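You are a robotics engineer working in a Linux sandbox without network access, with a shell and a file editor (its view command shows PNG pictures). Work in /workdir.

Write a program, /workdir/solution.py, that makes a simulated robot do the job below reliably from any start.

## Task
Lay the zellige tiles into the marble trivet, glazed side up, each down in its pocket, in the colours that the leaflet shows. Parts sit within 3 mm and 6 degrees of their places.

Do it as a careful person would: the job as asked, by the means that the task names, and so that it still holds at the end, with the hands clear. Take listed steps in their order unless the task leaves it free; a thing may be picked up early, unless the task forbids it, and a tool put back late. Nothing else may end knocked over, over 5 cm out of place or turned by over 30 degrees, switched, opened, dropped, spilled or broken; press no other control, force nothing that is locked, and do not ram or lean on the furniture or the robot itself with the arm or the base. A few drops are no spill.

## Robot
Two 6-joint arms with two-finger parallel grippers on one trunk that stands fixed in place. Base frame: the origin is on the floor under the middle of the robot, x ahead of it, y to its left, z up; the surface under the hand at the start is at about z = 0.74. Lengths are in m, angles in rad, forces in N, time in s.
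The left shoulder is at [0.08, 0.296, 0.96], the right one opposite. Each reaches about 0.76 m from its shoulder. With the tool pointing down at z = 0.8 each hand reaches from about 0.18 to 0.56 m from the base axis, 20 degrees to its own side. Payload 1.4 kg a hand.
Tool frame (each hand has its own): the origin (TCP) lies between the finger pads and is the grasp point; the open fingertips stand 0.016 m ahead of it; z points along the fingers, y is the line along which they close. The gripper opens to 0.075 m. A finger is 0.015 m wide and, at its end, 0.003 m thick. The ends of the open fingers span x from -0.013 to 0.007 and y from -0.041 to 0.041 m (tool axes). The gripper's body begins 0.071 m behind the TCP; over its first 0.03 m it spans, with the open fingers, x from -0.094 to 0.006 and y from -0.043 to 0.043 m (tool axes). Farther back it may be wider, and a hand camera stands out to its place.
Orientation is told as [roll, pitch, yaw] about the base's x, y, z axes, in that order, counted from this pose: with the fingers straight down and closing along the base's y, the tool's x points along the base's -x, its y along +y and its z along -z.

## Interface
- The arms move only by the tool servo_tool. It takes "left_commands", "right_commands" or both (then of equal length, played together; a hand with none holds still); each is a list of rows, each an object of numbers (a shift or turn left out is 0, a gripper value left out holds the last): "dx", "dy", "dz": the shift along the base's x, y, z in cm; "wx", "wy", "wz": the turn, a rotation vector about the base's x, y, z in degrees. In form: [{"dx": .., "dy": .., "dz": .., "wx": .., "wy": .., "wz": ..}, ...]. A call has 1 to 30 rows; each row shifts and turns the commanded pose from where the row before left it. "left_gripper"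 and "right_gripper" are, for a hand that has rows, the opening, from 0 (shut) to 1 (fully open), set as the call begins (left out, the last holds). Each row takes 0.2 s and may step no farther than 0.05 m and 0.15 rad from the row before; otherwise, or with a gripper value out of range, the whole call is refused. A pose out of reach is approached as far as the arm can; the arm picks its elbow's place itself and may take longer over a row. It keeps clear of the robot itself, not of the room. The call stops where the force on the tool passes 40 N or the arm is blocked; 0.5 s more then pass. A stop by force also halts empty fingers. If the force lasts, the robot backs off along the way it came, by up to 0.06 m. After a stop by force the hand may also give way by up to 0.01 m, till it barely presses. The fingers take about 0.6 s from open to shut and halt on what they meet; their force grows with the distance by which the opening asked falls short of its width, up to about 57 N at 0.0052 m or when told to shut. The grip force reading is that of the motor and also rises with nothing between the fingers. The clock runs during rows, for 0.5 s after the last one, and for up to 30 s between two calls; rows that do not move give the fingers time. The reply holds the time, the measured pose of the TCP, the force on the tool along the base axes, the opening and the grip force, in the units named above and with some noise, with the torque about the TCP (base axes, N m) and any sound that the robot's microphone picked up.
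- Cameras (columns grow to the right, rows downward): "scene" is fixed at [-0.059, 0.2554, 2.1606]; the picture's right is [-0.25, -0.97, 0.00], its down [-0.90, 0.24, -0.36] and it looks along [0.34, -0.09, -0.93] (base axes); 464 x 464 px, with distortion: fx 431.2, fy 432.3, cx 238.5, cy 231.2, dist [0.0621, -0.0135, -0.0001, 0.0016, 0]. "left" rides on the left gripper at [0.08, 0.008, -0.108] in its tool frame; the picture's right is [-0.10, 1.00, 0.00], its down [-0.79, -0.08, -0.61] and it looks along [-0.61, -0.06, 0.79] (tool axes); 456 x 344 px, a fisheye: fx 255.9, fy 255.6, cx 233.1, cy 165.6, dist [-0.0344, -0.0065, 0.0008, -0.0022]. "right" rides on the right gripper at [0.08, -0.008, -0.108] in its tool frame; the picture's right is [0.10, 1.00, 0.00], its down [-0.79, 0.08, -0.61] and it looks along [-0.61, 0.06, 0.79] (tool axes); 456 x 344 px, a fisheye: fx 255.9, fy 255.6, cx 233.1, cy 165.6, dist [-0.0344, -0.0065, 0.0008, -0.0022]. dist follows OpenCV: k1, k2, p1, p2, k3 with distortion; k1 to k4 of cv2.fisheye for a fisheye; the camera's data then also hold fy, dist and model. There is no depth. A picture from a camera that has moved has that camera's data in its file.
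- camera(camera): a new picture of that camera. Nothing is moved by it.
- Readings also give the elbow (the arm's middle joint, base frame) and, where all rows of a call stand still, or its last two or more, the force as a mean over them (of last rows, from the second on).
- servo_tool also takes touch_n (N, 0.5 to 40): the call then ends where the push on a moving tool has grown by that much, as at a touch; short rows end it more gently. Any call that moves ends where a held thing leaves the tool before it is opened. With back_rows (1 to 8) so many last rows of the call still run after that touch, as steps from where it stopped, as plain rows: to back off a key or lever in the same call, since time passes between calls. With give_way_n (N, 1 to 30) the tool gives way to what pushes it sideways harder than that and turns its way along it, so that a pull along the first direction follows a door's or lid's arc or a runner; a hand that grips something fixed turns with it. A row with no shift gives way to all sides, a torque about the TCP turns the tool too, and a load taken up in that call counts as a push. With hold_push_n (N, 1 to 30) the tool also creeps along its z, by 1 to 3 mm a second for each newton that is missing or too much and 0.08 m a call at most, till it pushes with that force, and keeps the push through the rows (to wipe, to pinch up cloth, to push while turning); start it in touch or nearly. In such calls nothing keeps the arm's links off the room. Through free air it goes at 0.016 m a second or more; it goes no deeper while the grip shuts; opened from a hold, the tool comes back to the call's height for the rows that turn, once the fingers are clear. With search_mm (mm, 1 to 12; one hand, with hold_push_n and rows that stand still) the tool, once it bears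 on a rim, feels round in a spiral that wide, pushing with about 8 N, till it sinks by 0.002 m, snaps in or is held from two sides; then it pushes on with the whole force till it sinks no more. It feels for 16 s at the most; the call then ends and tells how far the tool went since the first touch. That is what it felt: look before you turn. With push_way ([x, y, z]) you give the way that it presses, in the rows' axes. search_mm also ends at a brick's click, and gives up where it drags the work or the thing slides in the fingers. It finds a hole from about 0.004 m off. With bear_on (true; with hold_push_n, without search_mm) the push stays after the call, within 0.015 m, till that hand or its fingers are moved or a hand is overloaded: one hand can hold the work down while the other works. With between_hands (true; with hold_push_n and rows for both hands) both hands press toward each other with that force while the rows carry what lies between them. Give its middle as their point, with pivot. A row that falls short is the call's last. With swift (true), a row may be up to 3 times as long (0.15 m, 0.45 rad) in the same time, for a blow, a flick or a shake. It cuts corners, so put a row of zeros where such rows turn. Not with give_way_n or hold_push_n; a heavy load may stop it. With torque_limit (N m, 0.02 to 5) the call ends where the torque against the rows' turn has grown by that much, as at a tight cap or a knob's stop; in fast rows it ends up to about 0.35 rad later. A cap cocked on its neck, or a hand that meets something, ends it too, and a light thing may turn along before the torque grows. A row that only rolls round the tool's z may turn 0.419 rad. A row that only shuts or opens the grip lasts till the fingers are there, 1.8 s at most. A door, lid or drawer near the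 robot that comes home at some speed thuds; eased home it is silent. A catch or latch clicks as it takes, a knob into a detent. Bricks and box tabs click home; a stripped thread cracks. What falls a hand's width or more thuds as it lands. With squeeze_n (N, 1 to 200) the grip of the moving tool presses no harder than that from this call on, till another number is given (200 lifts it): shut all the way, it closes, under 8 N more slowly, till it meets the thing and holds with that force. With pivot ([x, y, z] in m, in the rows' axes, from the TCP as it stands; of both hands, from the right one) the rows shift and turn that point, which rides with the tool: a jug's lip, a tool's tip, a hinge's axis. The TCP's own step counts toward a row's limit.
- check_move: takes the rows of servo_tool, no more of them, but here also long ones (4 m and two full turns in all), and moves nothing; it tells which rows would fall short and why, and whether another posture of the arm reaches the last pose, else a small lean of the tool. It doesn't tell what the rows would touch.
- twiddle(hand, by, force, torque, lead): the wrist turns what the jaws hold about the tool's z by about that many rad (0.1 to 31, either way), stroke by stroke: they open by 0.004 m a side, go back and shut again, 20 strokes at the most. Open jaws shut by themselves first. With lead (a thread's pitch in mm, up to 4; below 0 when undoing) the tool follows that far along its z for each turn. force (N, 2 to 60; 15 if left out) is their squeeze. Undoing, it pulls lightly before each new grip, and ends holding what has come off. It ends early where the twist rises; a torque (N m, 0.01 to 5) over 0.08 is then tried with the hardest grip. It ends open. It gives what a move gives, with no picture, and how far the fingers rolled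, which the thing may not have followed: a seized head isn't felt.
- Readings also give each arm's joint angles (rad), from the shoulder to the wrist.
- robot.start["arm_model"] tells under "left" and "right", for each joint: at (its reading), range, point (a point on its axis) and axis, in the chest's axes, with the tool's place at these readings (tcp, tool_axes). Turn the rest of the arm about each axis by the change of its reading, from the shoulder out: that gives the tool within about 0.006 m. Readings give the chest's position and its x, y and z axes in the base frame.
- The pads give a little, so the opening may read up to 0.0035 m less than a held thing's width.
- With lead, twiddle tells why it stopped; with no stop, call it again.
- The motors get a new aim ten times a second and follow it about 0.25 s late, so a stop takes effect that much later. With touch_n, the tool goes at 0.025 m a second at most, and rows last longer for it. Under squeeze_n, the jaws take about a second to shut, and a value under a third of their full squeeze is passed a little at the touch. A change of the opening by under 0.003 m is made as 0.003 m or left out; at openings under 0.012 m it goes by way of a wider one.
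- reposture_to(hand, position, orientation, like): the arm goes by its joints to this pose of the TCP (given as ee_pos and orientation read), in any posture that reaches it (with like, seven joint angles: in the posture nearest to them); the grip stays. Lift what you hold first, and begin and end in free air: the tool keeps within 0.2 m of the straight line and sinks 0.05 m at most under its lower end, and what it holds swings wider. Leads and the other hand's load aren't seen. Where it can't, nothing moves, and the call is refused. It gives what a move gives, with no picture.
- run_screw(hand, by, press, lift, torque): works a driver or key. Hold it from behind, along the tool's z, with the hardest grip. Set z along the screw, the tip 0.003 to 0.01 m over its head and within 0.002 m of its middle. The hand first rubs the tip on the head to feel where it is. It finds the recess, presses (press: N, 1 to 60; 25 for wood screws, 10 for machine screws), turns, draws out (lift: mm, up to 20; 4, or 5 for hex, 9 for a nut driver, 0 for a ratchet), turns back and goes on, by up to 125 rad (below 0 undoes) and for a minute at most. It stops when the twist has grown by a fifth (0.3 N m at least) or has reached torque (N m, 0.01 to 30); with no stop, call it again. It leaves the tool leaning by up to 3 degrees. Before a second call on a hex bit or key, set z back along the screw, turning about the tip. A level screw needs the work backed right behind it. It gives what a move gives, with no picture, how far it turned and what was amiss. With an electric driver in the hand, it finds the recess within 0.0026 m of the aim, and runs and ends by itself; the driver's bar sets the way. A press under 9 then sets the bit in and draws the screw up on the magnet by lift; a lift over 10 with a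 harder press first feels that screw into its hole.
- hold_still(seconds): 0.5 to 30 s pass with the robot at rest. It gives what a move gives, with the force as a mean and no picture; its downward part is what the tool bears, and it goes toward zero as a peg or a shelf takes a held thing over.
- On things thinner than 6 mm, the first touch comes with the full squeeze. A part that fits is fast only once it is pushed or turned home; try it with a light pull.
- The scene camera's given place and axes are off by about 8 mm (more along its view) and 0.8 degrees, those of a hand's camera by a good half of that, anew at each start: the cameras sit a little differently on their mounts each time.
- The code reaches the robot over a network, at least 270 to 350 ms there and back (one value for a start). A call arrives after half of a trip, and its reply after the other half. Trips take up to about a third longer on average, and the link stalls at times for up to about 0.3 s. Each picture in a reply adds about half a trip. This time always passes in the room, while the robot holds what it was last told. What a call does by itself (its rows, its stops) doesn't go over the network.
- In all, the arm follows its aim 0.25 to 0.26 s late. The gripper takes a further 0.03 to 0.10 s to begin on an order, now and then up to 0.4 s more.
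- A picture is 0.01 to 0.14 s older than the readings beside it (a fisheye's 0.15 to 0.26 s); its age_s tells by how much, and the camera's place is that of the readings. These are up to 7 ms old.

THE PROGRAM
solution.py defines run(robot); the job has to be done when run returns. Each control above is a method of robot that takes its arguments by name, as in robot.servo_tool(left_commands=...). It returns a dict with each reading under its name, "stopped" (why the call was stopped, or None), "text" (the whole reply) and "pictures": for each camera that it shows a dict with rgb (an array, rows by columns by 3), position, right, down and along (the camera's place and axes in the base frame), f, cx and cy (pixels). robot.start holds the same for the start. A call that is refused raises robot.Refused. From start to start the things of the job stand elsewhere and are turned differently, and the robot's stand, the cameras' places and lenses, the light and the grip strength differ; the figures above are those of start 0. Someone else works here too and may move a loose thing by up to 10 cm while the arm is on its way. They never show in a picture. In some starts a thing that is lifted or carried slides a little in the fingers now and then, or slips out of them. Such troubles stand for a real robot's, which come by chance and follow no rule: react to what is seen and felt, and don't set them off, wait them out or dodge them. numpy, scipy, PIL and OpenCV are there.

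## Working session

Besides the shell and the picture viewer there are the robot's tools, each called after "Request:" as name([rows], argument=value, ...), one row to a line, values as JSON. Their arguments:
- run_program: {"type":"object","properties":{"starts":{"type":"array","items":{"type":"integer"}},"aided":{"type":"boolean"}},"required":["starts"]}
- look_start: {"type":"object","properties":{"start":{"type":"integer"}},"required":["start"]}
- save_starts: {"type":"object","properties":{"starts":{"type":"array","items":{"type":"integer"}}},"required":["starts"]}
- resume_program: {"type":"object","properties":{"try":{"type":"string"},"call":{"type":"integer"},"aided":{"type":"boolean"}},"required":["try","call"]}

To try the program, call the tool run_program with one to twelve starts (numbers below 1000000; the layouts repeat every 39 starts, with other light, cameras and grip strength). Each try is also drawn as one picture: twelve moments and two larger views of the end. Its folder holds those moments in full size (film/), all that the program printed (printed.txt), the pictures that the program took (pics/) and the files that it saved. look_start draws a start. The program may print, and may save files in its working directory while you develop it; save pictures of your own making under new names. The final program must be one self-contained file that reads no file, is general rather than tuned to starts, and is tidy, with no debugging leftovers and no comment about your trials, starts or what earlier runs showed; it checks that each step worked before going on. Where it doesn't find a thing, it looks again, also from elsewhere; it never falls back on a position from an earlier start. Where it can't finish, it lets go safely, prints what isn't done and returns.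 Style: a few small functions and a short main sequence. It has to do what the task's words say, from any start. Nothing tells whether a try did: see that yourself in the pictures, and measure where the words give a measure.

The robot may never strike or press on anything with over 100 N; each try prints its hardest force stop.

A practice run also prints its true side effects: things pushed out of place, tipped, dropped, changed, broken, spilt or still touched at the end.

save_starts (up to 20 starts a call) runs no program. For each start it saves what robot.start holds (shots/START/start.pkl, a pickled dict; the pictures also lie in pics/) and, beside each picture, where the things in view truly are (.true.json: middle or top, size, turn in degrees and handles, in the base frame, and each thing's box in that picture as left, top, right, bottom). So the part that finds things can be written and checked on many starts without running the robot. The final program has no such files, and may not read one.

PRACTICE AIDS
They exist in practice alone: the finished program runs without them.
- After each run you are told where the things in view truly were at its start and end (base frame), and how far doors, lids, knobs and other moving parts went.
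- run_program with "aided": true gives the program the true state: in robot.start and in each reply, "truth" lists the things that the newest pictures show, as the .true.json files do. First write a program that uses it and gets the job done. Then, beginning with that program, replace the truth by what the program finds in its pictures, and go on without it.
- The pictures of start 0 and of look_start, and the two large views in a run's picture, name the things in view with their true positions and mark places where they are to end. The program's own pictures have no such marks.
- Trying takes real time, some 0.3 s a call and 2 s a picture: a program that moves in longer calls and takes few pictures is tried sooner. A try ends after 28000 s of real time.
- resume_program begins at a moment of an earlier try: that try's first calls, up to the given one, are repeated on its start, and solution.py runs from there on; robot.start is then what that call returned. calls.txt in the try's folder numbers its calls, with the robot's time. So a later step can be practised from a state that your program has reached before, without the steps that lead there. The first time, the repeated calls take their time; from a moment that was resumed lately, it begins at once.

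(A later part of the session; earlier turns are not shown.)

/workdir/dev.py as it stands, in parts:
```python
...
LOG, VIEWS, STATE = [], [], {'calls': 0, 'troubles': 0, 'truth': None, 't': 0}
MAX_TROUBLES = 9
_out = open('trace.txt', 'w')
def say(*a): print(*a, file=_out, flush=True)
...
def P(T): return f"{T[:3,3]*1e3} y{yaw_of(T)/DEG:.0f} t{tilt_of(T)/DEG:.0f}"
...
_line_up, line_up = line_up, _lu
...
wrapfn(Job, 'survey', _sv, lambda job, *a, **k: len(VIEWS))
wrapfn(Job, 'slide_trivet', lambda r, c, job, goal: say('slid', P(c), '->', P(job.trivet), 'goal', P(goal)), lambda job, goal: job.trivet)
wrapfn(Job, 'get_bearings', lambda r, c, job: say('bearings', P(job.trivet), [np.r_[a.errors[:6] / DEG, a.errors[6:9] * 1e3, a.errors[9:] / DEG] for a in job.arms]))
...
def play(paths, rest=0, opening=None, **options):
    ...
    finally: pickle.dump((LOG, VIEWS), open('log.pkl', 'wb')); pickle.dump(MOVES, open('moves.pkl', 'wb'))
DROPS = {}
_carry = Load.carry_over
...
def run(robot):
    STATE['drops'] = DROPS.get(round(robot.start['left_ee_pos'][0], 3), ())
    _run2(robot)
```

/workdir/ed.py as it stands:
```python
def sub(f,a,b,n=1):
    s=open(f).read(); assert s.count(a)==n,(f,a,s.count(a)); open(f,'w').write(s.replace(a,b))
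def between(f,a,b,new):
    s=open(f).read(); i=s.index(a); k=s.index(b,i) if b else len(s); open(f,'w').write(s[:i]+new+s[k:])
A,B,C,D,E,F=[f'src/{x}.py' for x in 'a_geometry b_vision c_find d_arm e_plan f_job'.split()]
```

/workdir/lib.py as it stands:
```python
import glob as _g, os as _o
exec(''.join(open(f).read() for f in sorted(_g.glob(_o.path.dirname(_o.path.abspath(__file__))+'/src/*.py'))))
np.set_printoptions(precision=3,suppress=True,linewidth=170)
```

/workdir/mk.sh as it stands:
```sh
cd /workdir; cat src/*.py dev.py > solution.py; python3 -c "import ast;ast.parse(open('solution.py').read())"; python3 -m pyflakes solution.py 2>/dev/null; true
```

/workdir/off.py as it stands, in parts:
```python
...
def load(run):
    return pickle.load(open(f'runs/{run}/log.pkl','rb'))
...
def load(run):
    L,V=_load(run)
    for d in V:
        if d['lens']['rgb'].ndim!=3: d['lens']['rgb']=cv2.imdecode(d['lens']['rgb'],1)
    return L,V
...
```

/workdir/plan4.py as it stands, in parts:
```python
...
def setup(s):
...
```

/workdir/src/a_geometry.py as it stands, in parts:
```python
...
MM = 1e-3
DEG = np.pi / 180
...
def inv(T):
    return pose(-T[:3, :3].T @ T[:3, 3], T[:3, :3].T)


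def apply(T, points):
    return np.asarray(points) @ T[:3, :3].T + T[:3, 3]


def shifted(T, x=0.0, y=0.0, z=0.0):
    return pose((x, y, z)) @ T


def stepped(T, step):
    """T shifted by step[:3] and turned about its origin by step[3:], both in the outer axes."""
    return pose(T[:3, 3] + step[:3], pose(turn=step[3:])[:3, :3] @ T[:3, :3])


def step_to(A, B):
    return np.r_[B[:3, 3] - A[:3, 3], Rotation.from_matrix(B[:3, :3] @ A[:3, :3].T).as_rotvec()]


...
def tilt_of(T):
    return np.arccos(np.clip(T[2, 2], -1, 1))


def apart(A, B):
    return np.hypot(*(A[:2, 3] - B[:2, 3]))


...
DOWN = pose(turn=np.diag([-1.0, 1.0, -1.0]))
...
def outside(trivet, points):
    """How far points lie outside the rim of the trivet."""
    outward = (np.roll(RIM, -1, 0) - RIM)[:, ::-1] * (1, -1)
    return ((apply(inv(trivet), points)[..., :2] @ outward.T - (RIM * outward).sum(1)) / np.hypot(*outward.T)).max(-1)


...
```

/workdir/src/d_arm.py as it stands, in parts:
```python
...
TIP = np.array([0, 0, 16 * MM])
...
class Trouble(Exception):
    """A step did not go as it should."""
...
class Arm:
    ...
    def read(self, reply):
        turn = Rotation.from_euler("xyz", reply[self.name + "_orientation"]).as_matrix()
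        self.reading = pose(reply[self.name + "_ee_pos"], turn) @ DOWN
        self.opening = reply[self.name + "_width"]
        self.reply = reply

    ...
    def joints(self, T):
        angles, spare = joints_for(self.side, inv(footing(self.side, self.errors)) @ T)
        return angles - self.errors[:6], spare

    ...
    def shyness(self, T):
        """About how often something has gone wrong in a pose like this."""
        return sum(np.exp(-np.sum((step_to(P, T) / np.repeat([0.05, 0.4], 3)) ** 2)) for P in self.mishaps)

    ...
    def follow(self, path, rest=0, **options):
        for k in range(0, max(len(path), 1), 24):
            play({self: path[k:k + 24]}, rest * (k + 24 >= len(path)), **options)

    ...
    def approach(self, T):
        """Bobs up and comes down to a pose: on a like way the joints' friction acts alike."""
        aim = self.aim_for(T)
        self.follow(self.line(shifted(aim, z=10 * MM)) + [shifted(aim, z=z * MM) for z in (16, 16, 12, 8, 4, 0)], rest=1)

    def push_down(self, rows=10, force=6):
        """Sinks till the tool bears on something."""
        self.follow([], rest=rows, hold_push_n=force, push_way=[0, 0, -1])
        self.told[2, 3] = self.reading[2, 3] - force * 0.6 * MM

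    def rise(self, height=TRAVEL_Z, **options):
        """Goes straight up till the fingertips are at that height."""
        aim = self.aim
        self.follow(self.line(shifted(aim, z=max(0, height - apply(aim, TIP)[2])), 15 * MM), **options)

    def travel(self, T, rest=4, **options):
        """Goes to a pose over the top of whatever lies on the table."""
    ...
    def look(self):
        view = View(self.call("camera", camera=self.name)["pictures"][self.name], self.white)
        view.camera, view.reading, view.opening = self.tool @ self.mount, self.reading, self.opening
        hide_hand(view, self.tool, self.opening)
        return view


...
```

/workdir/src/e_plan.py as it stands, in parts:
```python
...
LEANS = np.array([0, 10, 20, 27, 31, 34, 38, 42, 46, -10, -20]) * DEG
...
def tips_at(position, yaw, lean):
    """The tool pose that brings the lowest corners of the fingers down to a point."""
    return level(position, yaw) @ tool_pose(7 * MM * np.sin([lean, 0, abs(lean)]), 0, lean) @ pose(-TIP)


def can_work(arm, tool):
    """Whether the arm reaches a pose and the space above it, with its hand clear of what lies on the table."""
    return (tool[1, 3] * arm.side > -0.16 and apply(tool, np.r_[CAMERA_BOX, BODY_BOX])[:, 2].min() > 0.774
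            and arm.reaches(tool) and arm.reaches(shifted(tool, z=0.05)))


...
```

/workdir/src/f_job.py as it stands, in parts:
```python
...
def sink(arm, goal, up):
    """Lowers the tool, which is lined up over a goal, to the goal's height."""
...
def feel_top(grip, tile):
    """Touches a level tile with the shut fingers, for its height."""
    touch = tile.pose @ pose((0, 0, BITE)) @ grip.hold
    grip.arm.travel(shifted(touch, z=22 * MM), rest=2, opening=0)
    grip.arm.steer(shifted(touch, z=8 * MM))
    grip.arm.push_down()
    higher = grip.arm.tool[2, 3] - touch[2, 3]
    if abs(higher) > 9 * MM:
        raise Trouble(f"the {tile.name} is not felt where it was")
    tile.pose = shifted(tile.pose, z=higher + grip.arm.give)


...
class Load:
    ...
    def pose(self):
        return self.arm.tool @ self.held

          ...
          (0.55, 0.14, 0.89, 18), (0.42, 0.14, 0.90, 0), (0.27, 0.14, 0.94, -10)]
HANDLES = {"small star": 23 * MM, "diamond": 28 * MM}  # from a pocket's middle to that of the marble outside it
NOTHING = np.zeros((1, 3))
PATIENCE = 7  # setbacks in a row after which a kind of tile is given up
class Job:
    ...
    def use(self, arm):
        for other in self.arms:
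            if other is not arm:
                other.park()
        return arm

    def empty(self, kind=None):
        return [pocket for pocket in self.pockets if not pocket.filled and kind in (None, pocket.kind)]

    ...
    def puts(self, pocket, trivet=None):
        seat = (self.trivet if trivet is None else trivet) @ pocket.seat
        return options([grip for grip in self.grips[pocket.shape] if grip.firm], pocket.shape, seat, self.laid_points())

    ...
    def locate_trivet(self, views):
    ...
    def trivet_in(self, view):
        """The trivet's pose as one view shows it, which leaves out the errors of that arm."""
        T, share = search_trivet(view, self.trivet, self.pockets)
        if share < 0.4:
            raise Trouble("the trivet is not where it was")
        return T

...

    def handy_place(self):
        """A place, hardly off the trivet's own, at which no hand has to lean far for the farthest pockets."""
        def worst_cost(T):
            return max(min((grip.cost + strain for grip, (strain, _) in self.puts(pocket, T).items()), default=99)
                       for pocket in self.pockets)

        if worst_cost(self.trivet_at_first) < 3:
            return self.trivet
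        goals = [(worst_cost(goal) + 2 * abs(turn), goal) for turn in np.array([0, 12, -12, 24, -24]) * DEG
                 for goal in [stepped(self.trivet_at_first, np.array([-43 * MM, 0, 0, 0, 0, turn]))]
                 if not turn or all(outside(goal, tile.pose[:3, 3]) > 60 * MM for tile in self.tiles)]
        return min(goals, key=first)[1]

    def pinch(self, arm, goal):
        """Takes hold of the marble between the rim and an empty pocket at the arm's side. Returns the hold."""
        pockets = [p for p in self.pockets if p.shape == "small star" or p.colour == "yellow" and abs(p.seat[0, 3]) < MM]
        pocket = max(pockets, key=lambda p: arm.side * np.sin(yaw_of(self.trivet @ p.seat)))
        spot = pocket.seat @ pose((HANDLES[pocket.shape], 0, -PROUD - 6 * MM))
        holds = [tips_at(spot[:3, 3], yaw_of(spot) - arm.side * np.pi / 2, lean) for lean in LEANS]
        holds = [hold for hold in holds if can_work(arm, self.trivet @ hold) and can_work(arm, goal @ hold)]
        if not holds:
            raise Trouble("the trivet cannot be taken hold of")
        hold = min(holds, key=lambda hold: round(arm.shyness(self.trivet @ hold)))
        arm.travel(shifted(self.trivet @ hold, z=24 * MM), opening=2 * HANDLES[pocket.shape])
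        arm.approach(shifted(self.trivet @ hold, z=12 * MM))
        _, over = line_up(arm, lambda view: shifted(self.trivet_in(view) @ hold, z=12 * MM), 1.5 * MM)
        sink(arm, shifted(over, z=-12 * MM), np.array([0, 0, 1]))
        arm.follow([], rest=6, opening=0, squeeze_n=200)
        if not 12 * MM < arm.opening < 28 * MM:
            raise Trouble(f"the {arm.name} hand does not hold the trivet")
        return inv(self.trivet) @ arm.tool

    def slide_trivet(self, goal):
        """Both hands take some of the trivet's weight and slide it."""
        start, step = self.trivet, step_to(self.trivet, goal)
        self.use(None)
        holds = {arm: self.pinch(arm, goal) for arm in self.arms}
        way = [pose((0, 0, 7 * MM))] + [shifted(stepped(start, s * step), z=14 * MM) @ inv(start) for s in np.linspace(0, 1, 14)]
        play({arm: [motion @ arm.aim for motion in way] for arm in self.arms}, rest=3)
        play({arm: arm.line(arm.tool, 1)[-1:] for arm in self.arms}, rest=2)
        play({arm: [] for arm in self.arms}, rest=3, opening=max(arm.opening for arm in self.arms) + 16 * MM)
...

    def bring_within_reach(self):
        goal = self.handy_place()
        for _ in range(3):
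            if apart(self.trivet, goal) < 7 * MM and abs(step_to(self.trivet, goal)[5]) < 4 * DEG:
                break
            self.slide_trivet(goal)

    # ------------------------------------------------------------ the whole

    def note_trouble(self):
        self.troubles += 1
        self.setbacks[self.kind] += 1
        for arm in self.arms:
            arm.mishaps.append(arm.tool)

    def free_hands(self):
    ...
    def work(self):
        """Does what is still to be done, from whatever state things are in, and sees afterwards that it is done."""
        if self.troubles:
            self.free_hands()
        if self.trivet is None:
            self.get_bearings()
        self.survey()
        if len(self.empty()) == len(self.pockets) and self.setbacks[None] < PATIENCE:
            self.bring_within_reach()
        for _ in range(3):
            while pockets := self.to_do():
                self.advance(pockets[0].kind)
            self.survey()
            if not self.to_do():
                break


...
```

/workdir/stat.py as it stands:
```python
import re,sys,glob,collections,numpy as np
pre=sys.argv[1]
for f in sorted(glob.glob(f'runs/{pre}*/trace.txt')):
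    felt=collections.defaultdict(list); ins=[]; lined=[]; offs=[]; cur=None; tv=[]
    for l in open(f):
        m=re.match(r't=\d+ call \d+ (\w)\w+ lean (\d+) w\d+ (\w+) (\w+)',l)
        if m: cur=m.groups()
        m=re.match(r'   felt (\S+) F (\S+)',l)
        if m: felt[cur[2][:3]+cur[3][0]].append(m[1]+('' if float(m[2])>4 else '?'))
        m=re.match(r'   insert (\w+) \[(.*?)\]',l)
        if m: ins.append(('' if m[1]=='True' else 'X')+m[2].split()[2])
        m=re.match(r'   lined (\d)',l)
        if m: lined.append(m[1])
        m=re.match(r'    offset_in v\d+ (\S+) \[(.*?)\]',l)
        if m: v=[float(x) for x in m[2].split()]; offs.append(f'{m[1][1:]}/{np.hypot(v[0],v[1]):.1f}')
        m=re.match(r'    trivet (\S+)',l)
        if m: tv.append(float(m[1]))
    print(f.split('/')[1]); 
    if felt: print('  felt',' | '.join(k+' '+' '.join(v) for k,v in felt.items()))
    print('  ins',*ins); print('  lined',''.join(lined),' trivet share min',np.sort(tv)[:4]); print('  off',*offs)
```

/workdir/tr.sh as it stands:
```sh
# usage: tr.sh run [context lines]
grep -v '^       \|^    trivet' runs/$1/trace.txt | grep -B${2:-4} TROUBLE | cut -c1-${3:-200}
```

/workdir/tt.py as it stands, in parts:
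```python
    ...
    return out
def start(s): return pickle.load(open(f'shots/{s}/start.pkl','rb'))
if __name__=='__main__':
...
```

```bash
cd /workdir; cp -r src old/src_v6; cat > e.py <<'E'
from ed import *
sub(F,'''HANDLES = {"small star": 23 * MM, "diamond": 28 * MM}  # from a pocket's middle to that of the marble outside it
''','''# Where the marble can be held between its rim and an empty pocket: the place, the hand's heading, and the width.
HANDLES = ([((177 * MM * s, 0), np.pi / 2, 16 * MM) for s in (1, -1)]
           + [((72 * MM * s, 111.5 * MM * t), 0, 53 * MM) for s in (1, -1) for t in (1, -1)])
''')
between(F,'    def handy_place(self):','    # ------------------------------------------------------------ the whole','''    def handy_place(self):
        """A place, hardly off the trivet's own, at which no hand has to lean far for the farthest pockets."""
        def worst_cost(T):
            return max(min((grip.cost + strain for grip, (strain, _) in self.puts(pocket, T).items()), default=99)
                       for pocket in self.pockets)

        if worst_cost(self.trivet_at_first) < 3:
            return self.trivet
        goals = []
        for turn in np.array([0, 12, -12, 24, -24]) * DEG:
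            goal = stepped(self.trivet_at_first, np.array([-43 * MM, 0, 0, 0, 0, turn]))
            room = min((outside(goal, tile.pose[:3, 3]) for tile in self.tiles), default=1)
            if room > 30 * MM or not turn:
                goals.append((worst_cost(goal) + 2 * abs(turn) + 40 * max(0, 60 * MM - room), goal))
        return min(goals, key=first)[1]

    def pinch(self, arm, goal):
        """Takes hold of the marble between the rim and an empty pocket at the arm's side. Returns the hold."""
        holds = []
        for (place, heading, width), flip, lean in itertools.product(HANDLES, (0, np.pi), LEANS):
            hold = tips_at((*place, -8 * MM), heading + flip, lean)
            T = self.trivet @ hold
            if T[1, 1] > 0.7 and arm.side * (T - self.trivet)[1, 3] > 0 and can_work(arm, T) and can_work(arm, goal @ hold):
                holds.append((abs(lean - 12 * DEG) + T[0, 3] + 0.15 * arm.shyness(T), hold, width))
        if not holds:
            raise Trouble("the trivet cannot be taken hold of")
        _, hold, width = min(holds, key=first)
        arm.travel(shifted(self.trivet @ hold, z=26 * MM), opening=width + 30 * MM)
        arm.approach(shifted(self.trivet @ hold, z=14 * MM))
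        _, over = line_up(arm, lambda view: shifted(self.trivet_in(view) @ hold, z=14 * MM), 1.5 * MM)
        sink(arm, shifted(over, z=-14 * MM), np.array([0, 0, 1]))
        arm.follow([], rest=6, opening=0, squeeze_n=200)
        if abs(arm.opening - width) > 7 * MM:
            raise Trouble(f"the {arm.name} hand does not hold the trivet")
        return inv(self.trivet) @ arm.tool

    def slide_trivet(self, goal, lift):
        """Both hands take some of the trivet's weight and slide it. As the arms are soft, they aim a little beyond."""
        start = self.trivet
        step = step_to(start, stepped(goal, 0.12 * step_to(self.trivet_at_first, goal)))
        self.use(None)
        holds = {arm: self.pinch(arm, goal) for arm in self.arms}
        way = [pose((0, 0, lift / 2))] + [shifted(stepped(start, s * step), z=lift) @ inv(start) for s in np.linspace(0, 1, 11)]
        play({arm: [motion @ arm.aim for motion in way] for arm in self.arms}, rest=2)
        play({arm: [shifted(arm.tool, z=-2 * MM)] for arm in self.arms}, rest=2)
        play({arm: [] for arm in self.arms}, rest=3, opening=max(arm.opening for arm in self.arms) + 16 * MM)
        left, right = (arm.tool @ inv(holds[arm]) for arm in self.arms)
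        self.trivet = stepped(left, step_to(left, right) / 2)
        for arm in self.arms:
            arm.rise(0.85, rest=4)
        self.locate_trivet([arm.look() for arm in self.arms])

    def bring_within_reach(self):
        goal = self.handy_place()
        for lift in (16 * MM, 19 * MM, 22 * MM):
            if apart(self.trivet, goal) < 5 * MM and abs(step_to(self.trivet, goal)[5]) < 3 * DEG:
                break
            self.slide_trivet(goal, lift)

''')
sub(F,'''    grip.arm.push_down()
    higher =''','''    grip.arm.push_down()
    if grip.arm.reply[grip.arm.name + "_contact_force"][2] < 4:  # friction in the joints may pass for a touch
        grip.arm.push_down(rows=6, force=9)
    higher =''')
sub('dev.py',"lambda r, c, job, goal: say('slid', P(c), '->', P(job.trivet), 'goal', P(goal)), lambda job, goal: job.trivet)","lambda r, c, job, goal, lift: say('slid', P(c), '->', P(job.trivet), 'goal', P(goal)), lambda job, goal, lift: job.trivet)")
E
python3 e.py; sh mk.sh; cat > plan5.py <<'E'
from plan4 import *
def f(s):
    job=setup(s); g=job.handy_place(); o=f'{s} {apart(g,job.trivet)*1e3:.0f} {step_to(job.trivet,g)[5]/DEG:.0f}'
    o+=' max %d'%max(min(((k.cost+v[0],k.lean/DEG) for k,v in job.puts(p,g).items()),default=(0,180))[1] for p in job.pockets)
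    if apart(g,job.trivet):
        for arm in job.arms:
            def stop(T,**k): raise StopIteration(tilt_of(T@DOWN)/DEG,*apply(inv(job.trivet)@T,TIP)[:2]*1e3,arm.joints(T)[0][2])
            arm.travel=stop
            try: job.pinch(arm,g)
            except StopIteration as e: o+=' pinch%.0f (%.0f %.0f) el%.2f'%e.args
            except Trouble: o+=' NOPINCH'
        return o
    return o+' |'
print('\n'.join(Pool(2).map(f,range(39))).replace('|\n','| '))
E
python3 plan5.py
```

```text
0 0 0 max 27 | 1 43 -12 max 31 pinch10 (-177 1) el1.24 pinch27 (177 3) el0.91
2 0 0 max 34 | 3 0 0 max 34 | 4 43 0 max 34 pinch10 (-177 1) el1.18 pinch20 (177 2) el0.72
5 0 0 max 34 | 6 0 0 max 27 | 7 43 24 max 34 pinch10 (71 -111) el1.48 pinch10 (71 111) el0.88
8 43 0 max 27 pinch10 (-177 1) el1.44 pinch10 (177 1) el0.94
9 43 24 max 27 pinch10 (-71 112) el1.68 pinch10 (-71 -112) el1.59
10 43 12 max 34 pinch10 (-177 1) el1.07 pinch20 (177 2) el0.89
11 0 0 max 34 | 12 43 0 max 27 pinch10 (-177 1) el1.26 pinch31 (177 4) el0.87
13 0 0 max 34 | 14 0 0 max 34 | 15 43 0 max 31 pinch10 (71 -112) el1.09 pinch10 (71 112) el1.78
16 0 0 max 31 | 17 0 0 max 34 | 18 43 12 max 34 pinch10 (-177 1) el1.07 pinch20 (177 2) el0.89
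19 43 12 max 34 pinch10 (-177 1) el1.07 pinch20 (177 2) el0.89
20 0 0 max 34 | 21 43 24 max 46 pinch10 (-71 112) el1.09 pinch20 (-70 -112) el0.64
22 43 0 max 34 pinch10 (-177 1) el1.18 pinch20 (177 2) el0.72
23 0 0 max 31 | 24 43 24 max 38 pinch10 (71 -112) el1.31 pinch10 (71 112) el1.13
25 0 0 max 27 | 26 0 0 max 34 | 27 43 12 max 34 pinch10 (-177 1) el1.07 pinch20 (177 2) el0.89
28 0 0 max 34 | 29 0 0 max 31 | 30 0 0 max 31 | 31 0 0 max 31 | 32 43 24 max 31 pinch10 (71 -112) el1.59 pinch10 (71 112) el1.52
33 0 0 max 31 | 34 0 0 max 34 | 35 43 0 max 34 pinch10 (-177 1) el1.18 pinch20 (177 2) el0.72
36 0 0 max 31 | 37 0 0 max 34 | 38 0 0 max 27 |
```

```bash
cd /workdir; cat > e.py <<'E'
from ed import *
import pickle
sub(F,'if len(self.empty()) == len(self.pockets) and self.setbacks[None] < PATIENCE:','if self.kind is None and self.setbacks[None] < PATIENCE:')
k={s:round(pickle.load(open(f'shots/{s}/start.pkl','rb'))['left_ee_pos'][0],3) for s in (7,32,21,24)}
print(k)
sub('dev.py','DROPS = {}','DROPS = '+repr({k[7]:(4,11,18),k[32]:(5,10,15)}))
sub('dev.py','MAX_TROUBLES = 9','MAX_TROUBLES = 12')
E
python3 e.py; sh mk.sh
```

```text
{7: 0.32, 32: 0.31, 21: 0.32, 24: 0.341}
```

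```bash
cd /workdir; cat > e.py <<'E'
from ed import *
import pickle,re
k={s:list(pickle.load(open(f'shots/{s}/start.pkl','rb'))['left_ee_pos']) for s in (7,32,21,24)}
print(k)
s=open('dev.py').read()
s=re.sub(r'DROPS = .*','DROPS = '+repr([(k[7],(4,11,18)),(k[32],(5,10,15))]),s,1)
s=s.replace("DROPS.get(round(robot.start['left_ee_pos'][0], 3), ())","next((d for p, d in DROPS if np.linalg.norm(np.subtract(p, robot.start['left_ee_pos'])) < 1e-3), ())")
open('dev.py','w').write(s)
E
python3 e.py; sh mk.sh; tail -22 dev.py | head -3
```

```text
{7: [0.32, 0.2337, 0.9867], 32: [0.3096, 0.1265, 0.9625], 21: [0.3204, 0.2334, 1.0087], 24: [0.3405, 0.2044, 0.9623]}
        return g
_run = run
def run(robot):/workdir/e.py:6: DeprecationWarning: 'count' is passed as positional argument
  s=re.sub(r'DROPS = .*','DROPS = '+repr([(k[7],(4,11,18)),(k[32],(5,10,15))]),s,1)
```

Request:
run_program(starts=[21,7,24,32], aided=true)

```text
start 21: the program ran to its end; ended at 2855 s after 1189 calls; force stops 0; side effects: none; picture: runs/029_start21/film.png
truly, at the start (base frame, m): marble trivet middle [0.601, 0.114, 0.75], turned -5.0 degrees; large star tile middle [0.291, 0.472, 0.748], turned -28.0 degrees; petal tile middle [0.579, 0.489, 0.756], turned -77.0 degrees; diamond tile middle [0.433, 0.503, 0.756], turned -93.0 degrees; petal tile middle [0.438, 0.605, 0.756], turned -33.0 degrees; diamond tile middle [0.577, -0.227, 0.756], turned 43.0 degrees; petal tile middle [0.402, 0.412, 0.754], turned 11.0 degrees; diamond tile middle [0.515, -0.14, 0.756], turned -87.0 degrees; petal tile middle [0.583, 0.4, 0.756], turned -93.0 degrees; diamond tile middle [0.543, 0.576, 0.756], turned -75.0 degrees; petal tile middle [0.515, -0.24, 0.756],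 turned -93.0 degrees; diamond tile middle [0.515, -0.34, 0.756], turned -90.0 degrees; petal tile middle [0.583, -0.14, 0.756], turned -90.0 degrees; diamond tile middle [0.519, 0.473, 0.756], turned -83.0 degrees; petal tile middle [0.357, -0.144, 0.748], turned -45.0 degrees; diamond tile middle [0.518, 0.338, 0.754], turned 140.0 degrees
truly, at the end (base frame, m): marble trivet middle [0.545, 0.103, 0.75], turned 18.0 degrees; large star tile middle [0.546, 0.103, 0.761], turned -117.0 degrees; petal tile middle [0.593, 0.144, 0.761], turned -140.0 degrees; diamond tile middle [0.64, 0.134, 0.761], turned -162.0 degrees; petal tile middle [0.55, 0.167, 0.761], turned -94.0 degrees; diamond tile middle [0.456, 0.148, 0.761], turned -27.0 degrees; petal tile middle [0.504, 0.151, 0.76], turned -50.0 degrees; diamond tile middle [0.577, 0.008, 0.761], turned -72.0 degrees; petal tile middle [0.609, 0.099, 0.761], turned 176.0 degrees; diamond tile middle [0.635, 0.059, 0.761], turned 153.0 degrees; petal tile middle [0.496, 0.062, 0.761], turned -139.0 degrees; diamond tile middle [0.451, 0.072, 0.761], turned 18.0 degrees; petal tile middle [0.482, 0.109, 0.761], turned 176.0 degrees; diamond tile middle [0.59, 0.193, 0.761], turned -117.0 degrees; petal tile middle [0.588, 0.055, 0.761], turned -50.0 degrees; diamond tile middle [0.514, 0.197, 0.761], turned 109.0 degrees
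Looking again: stopped in row 8 (right hand): the held thing left the tool; the commanded pose is now the measured one
Looking again: stopped in row 11 (right hand): the held thing left the tool; the commanded pose is now the measured one
Looking again: stopped in row 9 (right hand): the held thing left the tool; the commanded pose is now the measured one
Looking again: stopped in row 6 (right hand): the held thing left the tool; the commanded pose is now the measured one
Looking again: stopped in row 3 (right hand): the held thing left the tool; the commanded pose is now the measured one
Not laid: yellow diamond at 0 degrees, black diamond at 315 degrees, red small star at 0 degrees

start 7: the program ran to its end; ended at 2216 s after 935 calls; force stops 0; side effects: none; picture: runs/029_start7/film.png
truly, at the start (base frame, m): marble trivet middle [0.55, 0.097, 0.75], turned 177.0 degrees; large star tile middle [0.465, 0.5, 0.756], turned -93.0 degrees; petal tile middle [0.385, 0.58, 0.756], turned 40.0 degrees; diamond tile middle [0.455, 0.4, 0.756], turned 111.0 degrees; petal tile middle [0.533, 0.6, 0.756], turned -90.0 degrees; diamond tile middle [0.533, -0.24, 0.756], turned -87.0 degrees; petal tile middle [0.397, 0.4, 0.756], turned -87.0 degrees; diamond tile middle [0.465, -0.14, 0.756], turned -87.0 degrees; petal tile middle [0.533, 0.4, 0.756], turned -93.0 degrees; diamond tile middle [0.465, 0.6, 0.756], turned -87.0 degrees; petal tile middle [0.465, -0.24, 0.756], turned -93.0 degrees; diamond tile middle [0.465, -0.34, 0.756], turned -90.0 degrees; petal tile middle [0.533, -0.14, 0.756], turned -90.0 degrees; diamond tile middle [0.276, 0.473, 0.748], turned 123.0 degrees; petal tile middle [0.295, -0.169, 0.748], turned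 118.0 degrees; diamond tile middle [0.533, 0.5, 0.756], turned -87.0 degrees
truly, at the end (base frame, m): marble trivet middle [0.503, 0.089, 0.75], turned -159.0 degrees; large star tile middle [0.503, 0.089, 0.761], turned 156.0 degrees; petal tile middle [0.548, 0.043, 0.761], turned -46.0 degrees; diamond tile middle [0.467, 0.182, 0.761], turned 111.0 degrees; petal tile middle [0.568, 0.088, 0.761], turned 179.0 degrees; diamond tile middle [0.413, 0.129, 0.761], turned -23.0 degrees; petal tile middle [0.459, 0.135, 0.761], turned 133.0 degrees; diamond tile middle [0.538, -0.002, 0.761], turned -69.0 degrees; petal tile middle [0.504, 0.153, 0.76], turned 89.0 degrees; diamond tile middle [0.593, 0.05, 0.761], turned 156.0 degrees; petal tile middle [0.457, 0.046, 0.761], turned -137.0 degrees; diamond tile middle [0.411, 0.054, 0.761], turned -159.0 degrees; petal tile middle [0.501, 0.026, 0.761], turned -92.0 degrees; diamond tile middle [0.542, 0.18, 0.761], turned 66.0 degrees; petal tile middle [0.549, 0.134, 0.761], turned 43.0 degrees; diamond tile middle [0.595, 0.125, 0.761], turned -159.0 degrees
Looking again: the red large star is not seen where it was
Looking again: dropped on purpose
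Looking again: dropped on purpose
Looking again: dropped on purpose
Not laid: nothing

start 24: the program ran to its end; ended at 1914 s after 826 calls; force stops 0; side effects: none; picture: runs/029_start24/film.png
truly, at the start (base frame, m): marble trivet middle [0.559, 0.035, 0.75], turned 178.0 degrees; large star tile middle [0.265, 0.29, 0.748], turned -42.0 degrees; petal tile middle [0.397, 0.5, 0.756], turned -93.0 degrees; diamond tile middle [0.302, 0.386, 0.748], turned -64.0 degrees; petal tile middle [0.533, 0.5, 0.756], turned -90.0 degrees; diamond tile middle [0.527, -0.268, 0.756], turned -176.0 degrees; petal tile middle [0.415, 0.392, 0.756], turned 89.0 degrees; diamond tile middle [0.465, -0.24, 0.756], turned -87.0 degrees; petal tile middle [0.533, 0.3, 0.756], turned -93.0 degrees; diamond tile middle [0.454, 0.504, 0.756], turned 84.0 degrees; petal tile middle [0.465, -0.34, 0.756], turned -93.0 degrees; diamond tile middle [0.528, -0.332, 0.756], turned 140.0 degrees; petal tile middle [0.397, -0.225, 0.756], turned -28.0 degrees; diamond tile middle [0.43, 0.294, 0.756], turned -165.0 degrees; petal tile middle [0.303, -0.311, 0.748], turned -13.0 degrees; diamond tile middle [0.519, 0.397, 0.756], turned -39.0 degrees
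truly, at the end (base frame, m): marble trivet middle [0.512, 0.029, 0.75], turned -170.0 degrees; large star tile middle [0.512, 0.03, 0.761], turned 9.0 degrees; petal tile middle [0.547, -0.026, 0.761], turned 121.0 degrees; diamond tile middle [0.611, 0.046, 0.761], turned -170.0 degrees; petal tile middle [0.574, 0.015, 0.761], turned 166.0 degrees; diamond tile middle [0.455, -0.051, 0.761], turned -125.0 degrees; petal tile middle [0.478, 0.084, 0.761], turned -58.0 degrees; diamond tile middle [0.529, -0.068, 0.761], turned -80.0 degrees; petal tile middle [0.527, 0.091, 0.761], turned -103.0 degrees; diamond tile middle [0.431, 0.087, 0.761], turned -35.0 degrees; petal tile middle [0.459, -0.005, 0.761], turned 32.0 degrees; diamond tile middle [0.414, 0.012, 0.761], turned -170.0 degrees; petal tile middle [0.451, 0.043, 0.761], turned -13.0 degrees; diamond tile middle [0.57, 0.111, 0.761], turned -125.0 degrees; petal tile middle [0.567, 0.064, 0.761], turned -148.0 degrees; diamond tile middle [0.495, 0.127, 0.761], turned -80.0 degrees
Looking again: the blue petal is not felt where it was
Looking again: the yellow diamond is not where it seemed to be
Not laid: nothing

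start 32: the program ran to its end; ended at 2708 s after 1140 calls; force stops 0; side effects: zel lozenge3 is still touched; picture: runs/029_start32/film.png
truly, at the start (base frame, m): marble trivet middle [0.508, 0.011, 0.75], turned -179.0 degrees; large star tile middle [0.461, 0.357, 0.756], turned 102.0 degrees; petal tile middle [0.397, 0.5, 0.756], turned -93.0 degrees; diamond tile middle [0.352, 0.421, 0.752], turned -67.0 degrees; petal tile middle [0.533, 0.5, 0.756], turned -90.0 degrees; diamond tile middle [0.524, -0.373, 0.756], turned 6.0 degrees; petal tile middle [0.397, 0.3, 0.756], turned -87.0 degrees; diamond tile middle [0.477, -0.255, 0.756], turned 117.0 degrees; petal tile middle [0.514, 0.27, 0.756], turned -180.0 degrees; diamond tile middle [0.473, 0.474, 0.756], turned 147.0 degrees; petal tile middle [0.465, -0.34, 0.756], turned -93.0 degrees; diamond tile middle [0.465, -0.44, 0.756], turned -90.0 degrees; petal tile middle [0.533, -0.24, 0.756], turned -90.0 degrees; diamond tile middle [0.269, 0.305, 0.748], turned 117.0 degrees; petal tile middle [0.298, -0.332, 0.748], turned 61.0 degrees; diamond tile middle [0.534, 0.354, 0.756], turned 81.0 degrees
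truly, at the end (base frame, m): marble trivet middle [0.461, 0.006, 0.75], turned -156.0 degrees; large star tile middle [0.461, 0.006, 0.761], turned 71.0 degrees; petal tile middle [0.492, 0.079, 0.768], turned 78.0 degrees; diamond tile middle [0.552, 0.045, 0.761], turned -156.0 degrees; petal tile middle [0.397, 0.004, 0.761], turned -178.0 degrees; diamond tile middle [0.524, -0.373, 0.756], turned 6.0 degrees; petal tile middle [0.415, 0.05, 0.761], turned -42.0 degrees; diamond tile middle [0.371, -0.034, 0.761], turned -157.0 degrees; petal tile middle [0.459, 0.07, 0.76], turned 91.0 degrees; diamond tile middle [0.497, 0.096, 0.785], turned 69.0 degrees; petal tile middle [0.417, -0.04, 0.76], turned 45.0 degrees; diamond tile middle [0.502, -0.085, 0.761], turned -66.0 degrees; petal tile middle [0.463, -0.057, 0.761], turned -89.0 degrees; diamond tile middle [0.269, 0.305, 0.748], turned 117.0 degrees; petal tile middle [0.507, -0.038, 0.761], turned 137.0 degrees; diamond tile middle [0.421, 0.095, 0.76], turned -66.0 degrees
Looking again: dropped on purpose
Looking again: stopped in row 4 (right hand): the held thing left the tool; the commanded pose is now the measured one
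Looking again: no loose blue petal was found
Looking again: no loose blue petal was found
Looking again: no loose blue petal was found
Looking again: the blue petal is not where it seemed to be
Looking again: no loose blue petal was found
Looking again: no loose blue petal was found
Looking again: no loose blue petal was found
Looking again: dropped on purpose
Looking again: no loose green petal was found
Looking again: the green petal stood on its side
Looking again: dropped on purpose
Looking again: the left hand does not come to rest where it should
Looking again: the black diamond is not where it seemed to be
n _ti
    if STATE['troubles'] > MAX_TROUBLES: raise RuntimeError('too many troubles')
                                         ^^^^^^^^^^^^^^^^^^^^^^^^^^^^^^^^^^^^^^^
RuntimeError: too many troubles
```

```bash
cd /workdir; grep -h 'slid\|pinch\|bearings' runs/029*/trace.txt | cut -c1-130; sh tr.sh 029_start21 5 170
```

```text
bearings [596.9 117.1 760. ] y175 t0 [array([-0.3,  1.2, -0.2,  1.3,  1.4, -0.8, -0.2,  1.3, -0.4,  0.2, -1.1]), array([ 0.1,  0.8
   pinch left w53.6 lean 10
   pinch right w53.3 lean 27
   pinch left w53.6 lean 10
   pinch right w53.6 lean 20
   pinch left w53.6 lean 10
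   pinch right w52.2 lean 19
   pinch left w52.9 lean 20
   pinch right w53.6 lean 20
slid [561.9  96.7 760. ] y-167 t0 -> [545.9 108.8 760. ] y-162 t0 goal [553.9 117.1 760. ] y-161 t0
   pinch left w53.3 lean 20
   pinch right w53.3 lean 20
   pinch left w54.0 lean 10
   pinch right w53.6 lean 20
slid [543.5 108.2 760. ] y-162 t0 -> [542.5 108.1 760. ] y-162 t0 goal [553.9 117.1 760. ] y-161 t0
   pinch left w53.6 lean 10
   pinch right w52.2 lean 19
slid [542.5 108.1 760. ] y-162 t0 -> [541.2 107.  760. ] y-161 t0 goal [553.9 117.1 760. ] y-161 t0
   pinch left w54.0 lean 10
   pinch right w53.3 lean 20
   pinch left w53.6 lean 10
   pinch right w53.3 lean 20
slid [542.6 107.2 760. ] y-161 t0 -> [542.7 108.2 760. ] y-161 t0 goal [553.9 117.1 760. ] y-161 t0
   pinch left w53.6 lean 10
   pinch right w52.9 lean 20
slid [542.7 108.2 760. ] y-161 t0 -> [542.4 107.6 760. ] y-161 t0 goal [553.9 117.1 760. ] y-161 t0
   pinch left w54.0 lean 10
   pinch right w53.3 lean 20
slid [542.4 107.6 760. ] y-161 t0 -> [541.  107.3 760. ] y-161 t0 goal [553.9 117.1 760. ] y-161 t0
bearings [551.9  32.8 760. ] y178 t0 [array([-0.2,  0.3,  0.5,  0.7, -1. , -0.2, -0.7,  2.9, -1.7,  0.2, -0.8]), array([-0.5,  1. 
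   pinch left w53.5 lean 10
   pinch right w53.8 lean 10
slid [553.   32.4 760. ] y178 t0 -> [513.7  24.9 760. ] y-172 t0 goal [508.9  32.8 760. ] y-170 t0
   pinch left w53.8 lean 10
   pinch right w54.0 lean 10
slid [513.7  24.9 760. ] y-172 t0 -> [510.1  26.7 760. ] y-172 t0 goal [508.9  32.8 760. ] y-170 t0
   pinch left w53.8 lean 10
   pinch right w53.8 lean 10
slid [510.1  26.7 760. ] y-172 t0 -> [505.3  28.  760. ] y-171 t0 goal [508.9  32.8 760. ] y-170 t0
bearings [519.3  16.1 760. ] y-179 t0 [array([ 1.3,  0.6,  0.5, -2. , -3. , -2.2,  1.6,  6.4,  2.3,  0.2, -0.9]), array([ 0.7,  1.
   pinch left w54.0 lean 10
   pinch right w54.5 lean 10
slid [521.5  15.3 760. ] y-179 t0 -> [485.7   1.2 760. ] y-159 t0 goal [476.3  16.1 760. ] y-155 t0
   pinch left w54.0 lean 10
   pinch right w53.6 lean 10
slid [485.7   1.2 760. ] y-159 t0 -> [476.3   7.4 760. ] y-156 t0 goal [476.3  16.1 760. ] y-155 t0
   pinch left w54.2 lean 10
   pinch right w53.5 lean 10
slid [476.3   7.4 760. ] y-156 t0 -> [472.4   9.8 760. ] y-155 t0 goal [476.3  16.1 760. ] y-155 t0
bearings [541.6 101.7 760. ] y178 t0 [array([ 1. ,  1.4, -1.1,  4. , -1.6, -3.6,  0.3,  6.3, -1.9,  0.1, -0.8]), array([-0.4,  1. 
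   pinch left w53.6 lean 10
   pinch right w54.2 lean 10
slid [544.1 102.2 760. ] y178 t0 -> [504.8  85.4 760. ] y-162 t0 goal [498.6 101.7 760. ] y-158 t0
   pinch left w54.2 lean 10
   pinch right w53.9 lean 10
slid [504.8  85.4 760. ] y-162 t0 -> [499.1  89.9 760. ] y-160 t0 goal [498.6 101.7 760. ] y-158 t0
   pinch left w53.9 lean 10
   pinch right w53.9 lean 10
slid [499.1  89.9 760. ] y-160 t0 -> [494.8  94.1 760. ] y-158 t0 goal [498.6 101.7 760. ] y-158 t0
survey: loose 19 laid 0 trivet [597.4 118.  760. ] y175 t0 call 60 v13
   lined 1 el1.14 [ 0.7  0.4  2.1 -0. ]
   pinch left w53.6 lean 10
   lined 1 el0.98 [-0.1 -0.4  1.1  0.2]
   pinch right w53.3 lean 27
!! TROUBLE stopped in row 8 (right hand): the held thing left the tool; the commanded pose is now the measured one call 73
survey: loose 19 laid 0 trivet [581.4 107.8 760. ] y-177 t0 call 108 v27
   lined 2 el1.37 [1.1 1.4 1.6 0.1] [-1.1  0.8 -0.4  0. ]
   pinch left w53.6 lean 10
   lined 1 el0.90 [ 0.6 -0.4  1.3 -0.4]
   pinch right w53.6 lean 20
!! TROUBLE stopped in row 11 (right hand): the held thing left the tool; the commanded pose is now the measured one call 123
survey: loose 19 laid 0 trivet [561.8  97.4 760. ] y-167 t0 call 158 v42
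   lined 2 el1.58 [2.  0.9 1.5 0. ] [-0.4  0.3  0.2 -0.1]
   pinch left w53.6 lean 10
   lined 2 el1.05 [ 1.8 -0.1  0.8  0.1] [ 0.7  0.1 -0.   0.1]
   pinch right w52.2 lean 19
!! TROUBLE stopped in row 9 (right hand): the held thing left the tool; the commanded pose is now the measured one call 175
--
slid [561.9  96.7 760. ] y-167 t0 -> [545.9 108.8 760. ] y-162 t0 goal [553.9 117.1 760. ] y-161 t0
   lined 2 el1.10 [1.9 2.3 1.  0.1] [ 0.5  0.5  0.1 -0. ]
   pinch left w53.3 lean 20
   lined 2 el1.06 [ 1.6  0.6  1.4 -0.3] [ 0.3 -0.   0.1 -0.2]
   pinch right w53.3 lean 20
!! TROUBLE stopped in row 6 (right hand): the held thing left the tool; the commanded pose is now the measured one call 253
--
slid [542.5 108.1 760. ] y-162 t0 -> [541.2 107.  760. ] y-161 t0 goal [553.9 117.1 760. ] y-161 t0
   lined 1 el1.73 [ 0.4 -0.1  2.4  0.4]
   pinch left w54.0 lean 10
   lined 1 el1.09 [ 0.5  0.9  0.7 -0. ]
   pinch right w53.3 lean 20
!! TROUBLE stopped in row 3 (right hand): the held thing left the tool; the commanded pose is now the measured one call 347
```

View /workdir/runs/029_start21/film.png

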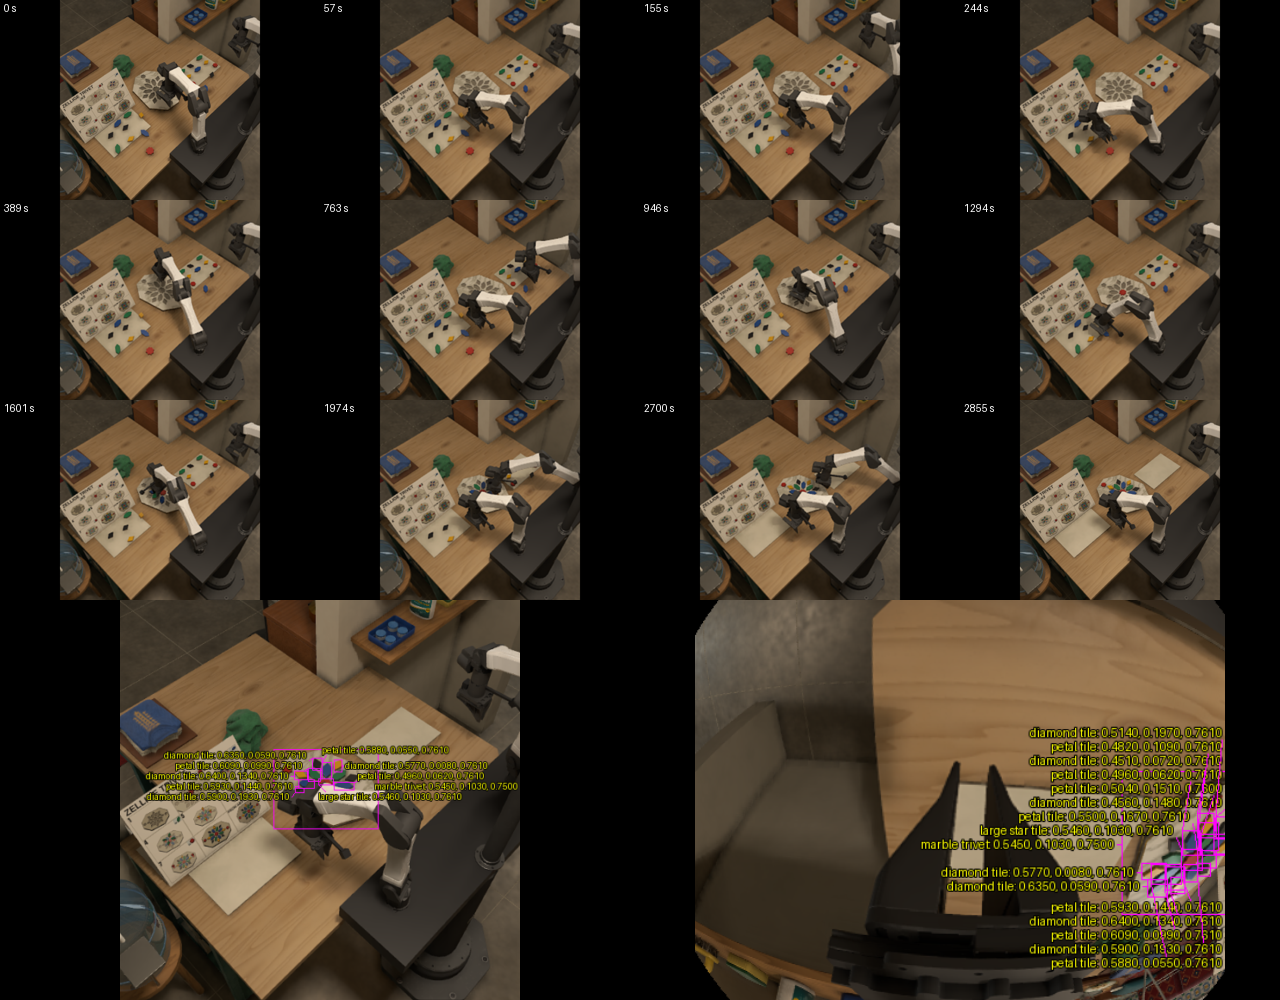

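```bash
cd /workdir; grep -v '^    trivet\|^    see\|^    locate' runs/029_start21/trace.txt | tail -48 | cut -c1-200; python3 stat.py 029 | cut -c1-330
```

```text
    -> black diamond at 135 degrees [629.7  63.3 769.5] y-26 t0
   lined 3 el0.65 [-2.2  0.2  3.5 -0.2] [-1.3  0.1 -2.2 -0.3] [ 0.5 -0.6  2.5 -0.3]
   insert True [ 0.3 -0.6 -0.2 -0.7  0.2 -0.4] sunk True give 1.3 raised 0.0 bite 4.6 F [-11.1   3.2   5.7] w27.7
    offset_in v275 0.88 [ 0.   1.2 -0.  -0.  -0.  -1.6]  err[-4.3  2.3  0.9] tilt 0/0
  study v276 red small star 0.73 [ 446.2 -103.8  762.1] y-2 t0 
  study v277 red small star 0.72 [ 446.  -361.3  764. ] y-4 t0 
t=2396 call 993 right lean 10 w37 red small star [ 446.  -361.3  764. ] y-49 t0
   felt 0.4 F 10.0
   lined 2 el1.74 [ 0.8  1.   4.4 -0.6] [ 0.5 -0.2  0.2 -0.5]
   width 35.6 held [-0.7  0.  -0.1]
    -> red small star at 0 degrees [395.   58.2 769.5] y19 t0
   lined 2 el1.05 [ 1.2  2.1  5.5 -0.1] [-0.2  0.1  0.7  0.5]
   insert True [-0.1  0.1 -0.3 -0.2  0.   0.5] sunk True give 2.4 raised 0.0 bite 8.1 F [0.9 0.6 9.1] w35.6
    offset_in v283 0.86 [-0.7 -0.7  0.   0.  -0.   1.4] 
t=2440 call 1015 left lean 42 w37 red small star [ 446.2 -103.8  762.1] y-47 t0
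   felt 2.2 F 8.6
   lined 2 el1.46 [-3.   9.1  5.7  2.1] [ 0.6  1.2 -0.7 -2.7]
   width 36.0 held [0.1 0.  0.2]
    -> red small star at 180 degrees [687.  156.4 769.5] y-26 t0
   lined 7 el0.86 [-2.9  3.3  1.   0.1] [ 1.3 -1.3  2.6 -0.2] [ 1.1 -1.2 -0.2 -0.2] [-1.2 -0.5 -0.9 -0. ] [-1.6 -0.4 -1.1  0.1] [ 1.6 -1.2  2.5  0. ] [-0.8  1.  -2.4 -0.1]
   insert True [ 1.  -0.4 -0.4 -0.1  0.7 -0.3] sunk True give 1.3 raised 0.0 bite 4.0 F [-12.6   2.9   7.9] w35.6
    offset_in v294 0.84 [-0.3 -1.5 -0.   0.   0.  -0.7] 
survey: loose 3 laid 16 trivet [541.3 105.7 760. ] y-161 t0 call 1076 v295
       yellow diamond [443.2  77.3 774.8] y19 t0
       red small star [390.9  60.6 775.2] y20 t0
       black diamond [445.8 149.6 775.1] y153 t0
survey: loose 3 laid 16 trivet [541.1 106.9 760. ] y-161 t0 call 1109 v310
       yellow diamond [443.4  77.4 774.8] y19 t0
       red small star [391.1  60.8 775.2] y20 t0
       black diamond [446.  149.8 775.1] y153 t0
  study v324 red small star 0.63 [389.3  59.9 772.5] y20 t0 
t=2684 call 1116 right lean 10 w37 red small star [389.3  59.9 772.5] y20 t0
   felt -5.4 F 10.1
   lined 2 el1.03 [-6.5  2.9  5.   1.1] [ 0.7  0.3  0.5 -0.9]
   width 35.6 held [ 0.5  0.  -1. ]
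    -> table [310.  -53.1 757. ] y23 t0
t=2737 call 1137 right lean 10 w37 red small star [309.8 -53.4 754.4] y23 t0
   felt 1.1 F 9.5
   lined 1 el1.94 [ 0.2  0.   1.9 -1.4]
   width 35.3 held [0.6 0.  0.5]
    -> red small star at 0 degrees [395.3  57.4 769.5] y19 t0
   lined 2 el1.01 [ 0.7  0.8  4.  -0.3] [-0.2 -0.  -0.6 -0.4]
   insert True [-0.2  0.1  0.  -0.6  0.6 -0.4] sunk True give 2.3 raised 0.0 bite 6.8 F [2.  2.1 8.7] w35.3
    offset_in v332 0.87 [-1.1 -0.7  0.   0.  -0.  -0.6] 
survey: loose 3 laid 16 trivet [541.6 106.2 760. ] y-161 t0 call 1184 v333
       yellow diamond [443.4  77.2 774.9] y19 t0
       red small star [391.   60.6 775.1] y18 t0
       black diamond [445.8 149.8 775.1] y154 t0
029_start21
  felt redl -0.0 | blup -1.6 -1.9 0.2 -0.6 | grep -0.0 1.1 -1.9 -1.3 -0.1 | yeld -1.1 2.9 1.2 | blad 0.7 -1.0 0.9 | reds 0.4 2.2 -5.4 1.1
  ins 0.3 0.8 -0.7 -1.8 -1. -0.7 0.7 -1. -2.6 -0.8 -1.3 1. -0.6 1. X5.9 -0.9 0.6 -0.2 -0.3 -0.4 0.
  lined 112122212221111111222212222222222152235225222124262234223232227212  trivet share min [0.22 0.27 0.53 0.54]
  off .81/1.3 .87/0.5 .90/1.8 .84/0.9 .90/0.9 .85/0.7 .86/1.5 .77/0.6 .93/2.2 .89/0.6 .84/0.6 .89/0.3 .85/0.8 .90/1.0 .79/0.6 .92/0.5 .88/1.2 .86/1.0 .84/1.5 .87/1.3
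029_start24
  felt redl -1.3 | blup -0.3 -1.3 -0.3 1.7 1.7 | grep 1.2 -0.0 0.8 0.7 | yeld 0.9 -0.3 0.7 0.9? | blad -0.1 3.0 0.2 2.3? | reds 2.7 -2.5
  ins -1.3 -1.1 -1.5 -0.9 0.4 -1.2 -0.5 -0.7 -0.8 X6. -0.4 -0.5 -0.1 X9.1 -0.1 -0.5 -0.5 0.6 X8.9 -0.7 0.1 0.5
  lined 221112222222232232312222323422212322322222432422  trivet share min [0.51 0.54 0.54 0.56]
  off .70/1.2 .91/2.1 .87/1.2 .95/1.6 .88/0.3 .90/1.5 .90/0.6 .94/1.1 .82/1.3 .88/1.5 .85/0.4 .87/1.1 .85/0.6 .88/0.6 .67/0.7 .93/1.2 .91/0.7 .90/0.6 .83/2.4
029_start32
  felt redl 1.5 | blup 0.6 0.2 0.3 -0.9 -0.9 | grep 2.2 1.8 1.9 0.4 2.9? | yeld 2.3 -0.9 0.9 1.5 | blad 1.7
  ins X8.5 -0.5 -0.6 0.8 0. 0.9 1. 1.6 X8.1 -0.6 -1. X1.6 4.5 -0.5 0.2
  lined 111211132221313122232222224412523226212222  trivet share min [0.36 0.54 0.57 0.6 ]
  off .92/1.1 .90/0.9 .93/1.0 .94/1.1 .88/1.6 .87/0.3 .84/0.7 .90/0.7 .94/0.4 .93/0.7 .91/0.4 .89/0.5
029_start7
  felt redl -0.9 -0.4 | blup -1.4 -0.2 2.7 -1.7 1.6 0.3 | grep -2.1 1.2 -0.5 -2.3 0.1 -0.4 | yeld -2.9 1.0 -1.0 1.5 | blad -0.1 1.3 -4.7 1.5 -0.6 | reds 1.2 3.0
  ins 0.5 -0.7 0.7 0.5 -0.7 0.2 0.1 0. 1.4 0.4 0.9 0.4 0.9 0.7 0.9 3.2 0. 1.6 0.7
  lined 22121302234222211222222231222222224141222223222223  trivet share min [0.55 0.58 0.58 0.58]
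  off .88/1.1 .91/0.6 .94/1.2 .90/0.5 .93/0.6 .88/0.5 .89/0.8 .84/0.6 .94/0.7 .93/0.2 .93/0.6 .89/0.7 .83/0.8 .78/0.7 .80/0.7 .92/1.7 .87/0.7 .92/0.4 .88/1.1
```

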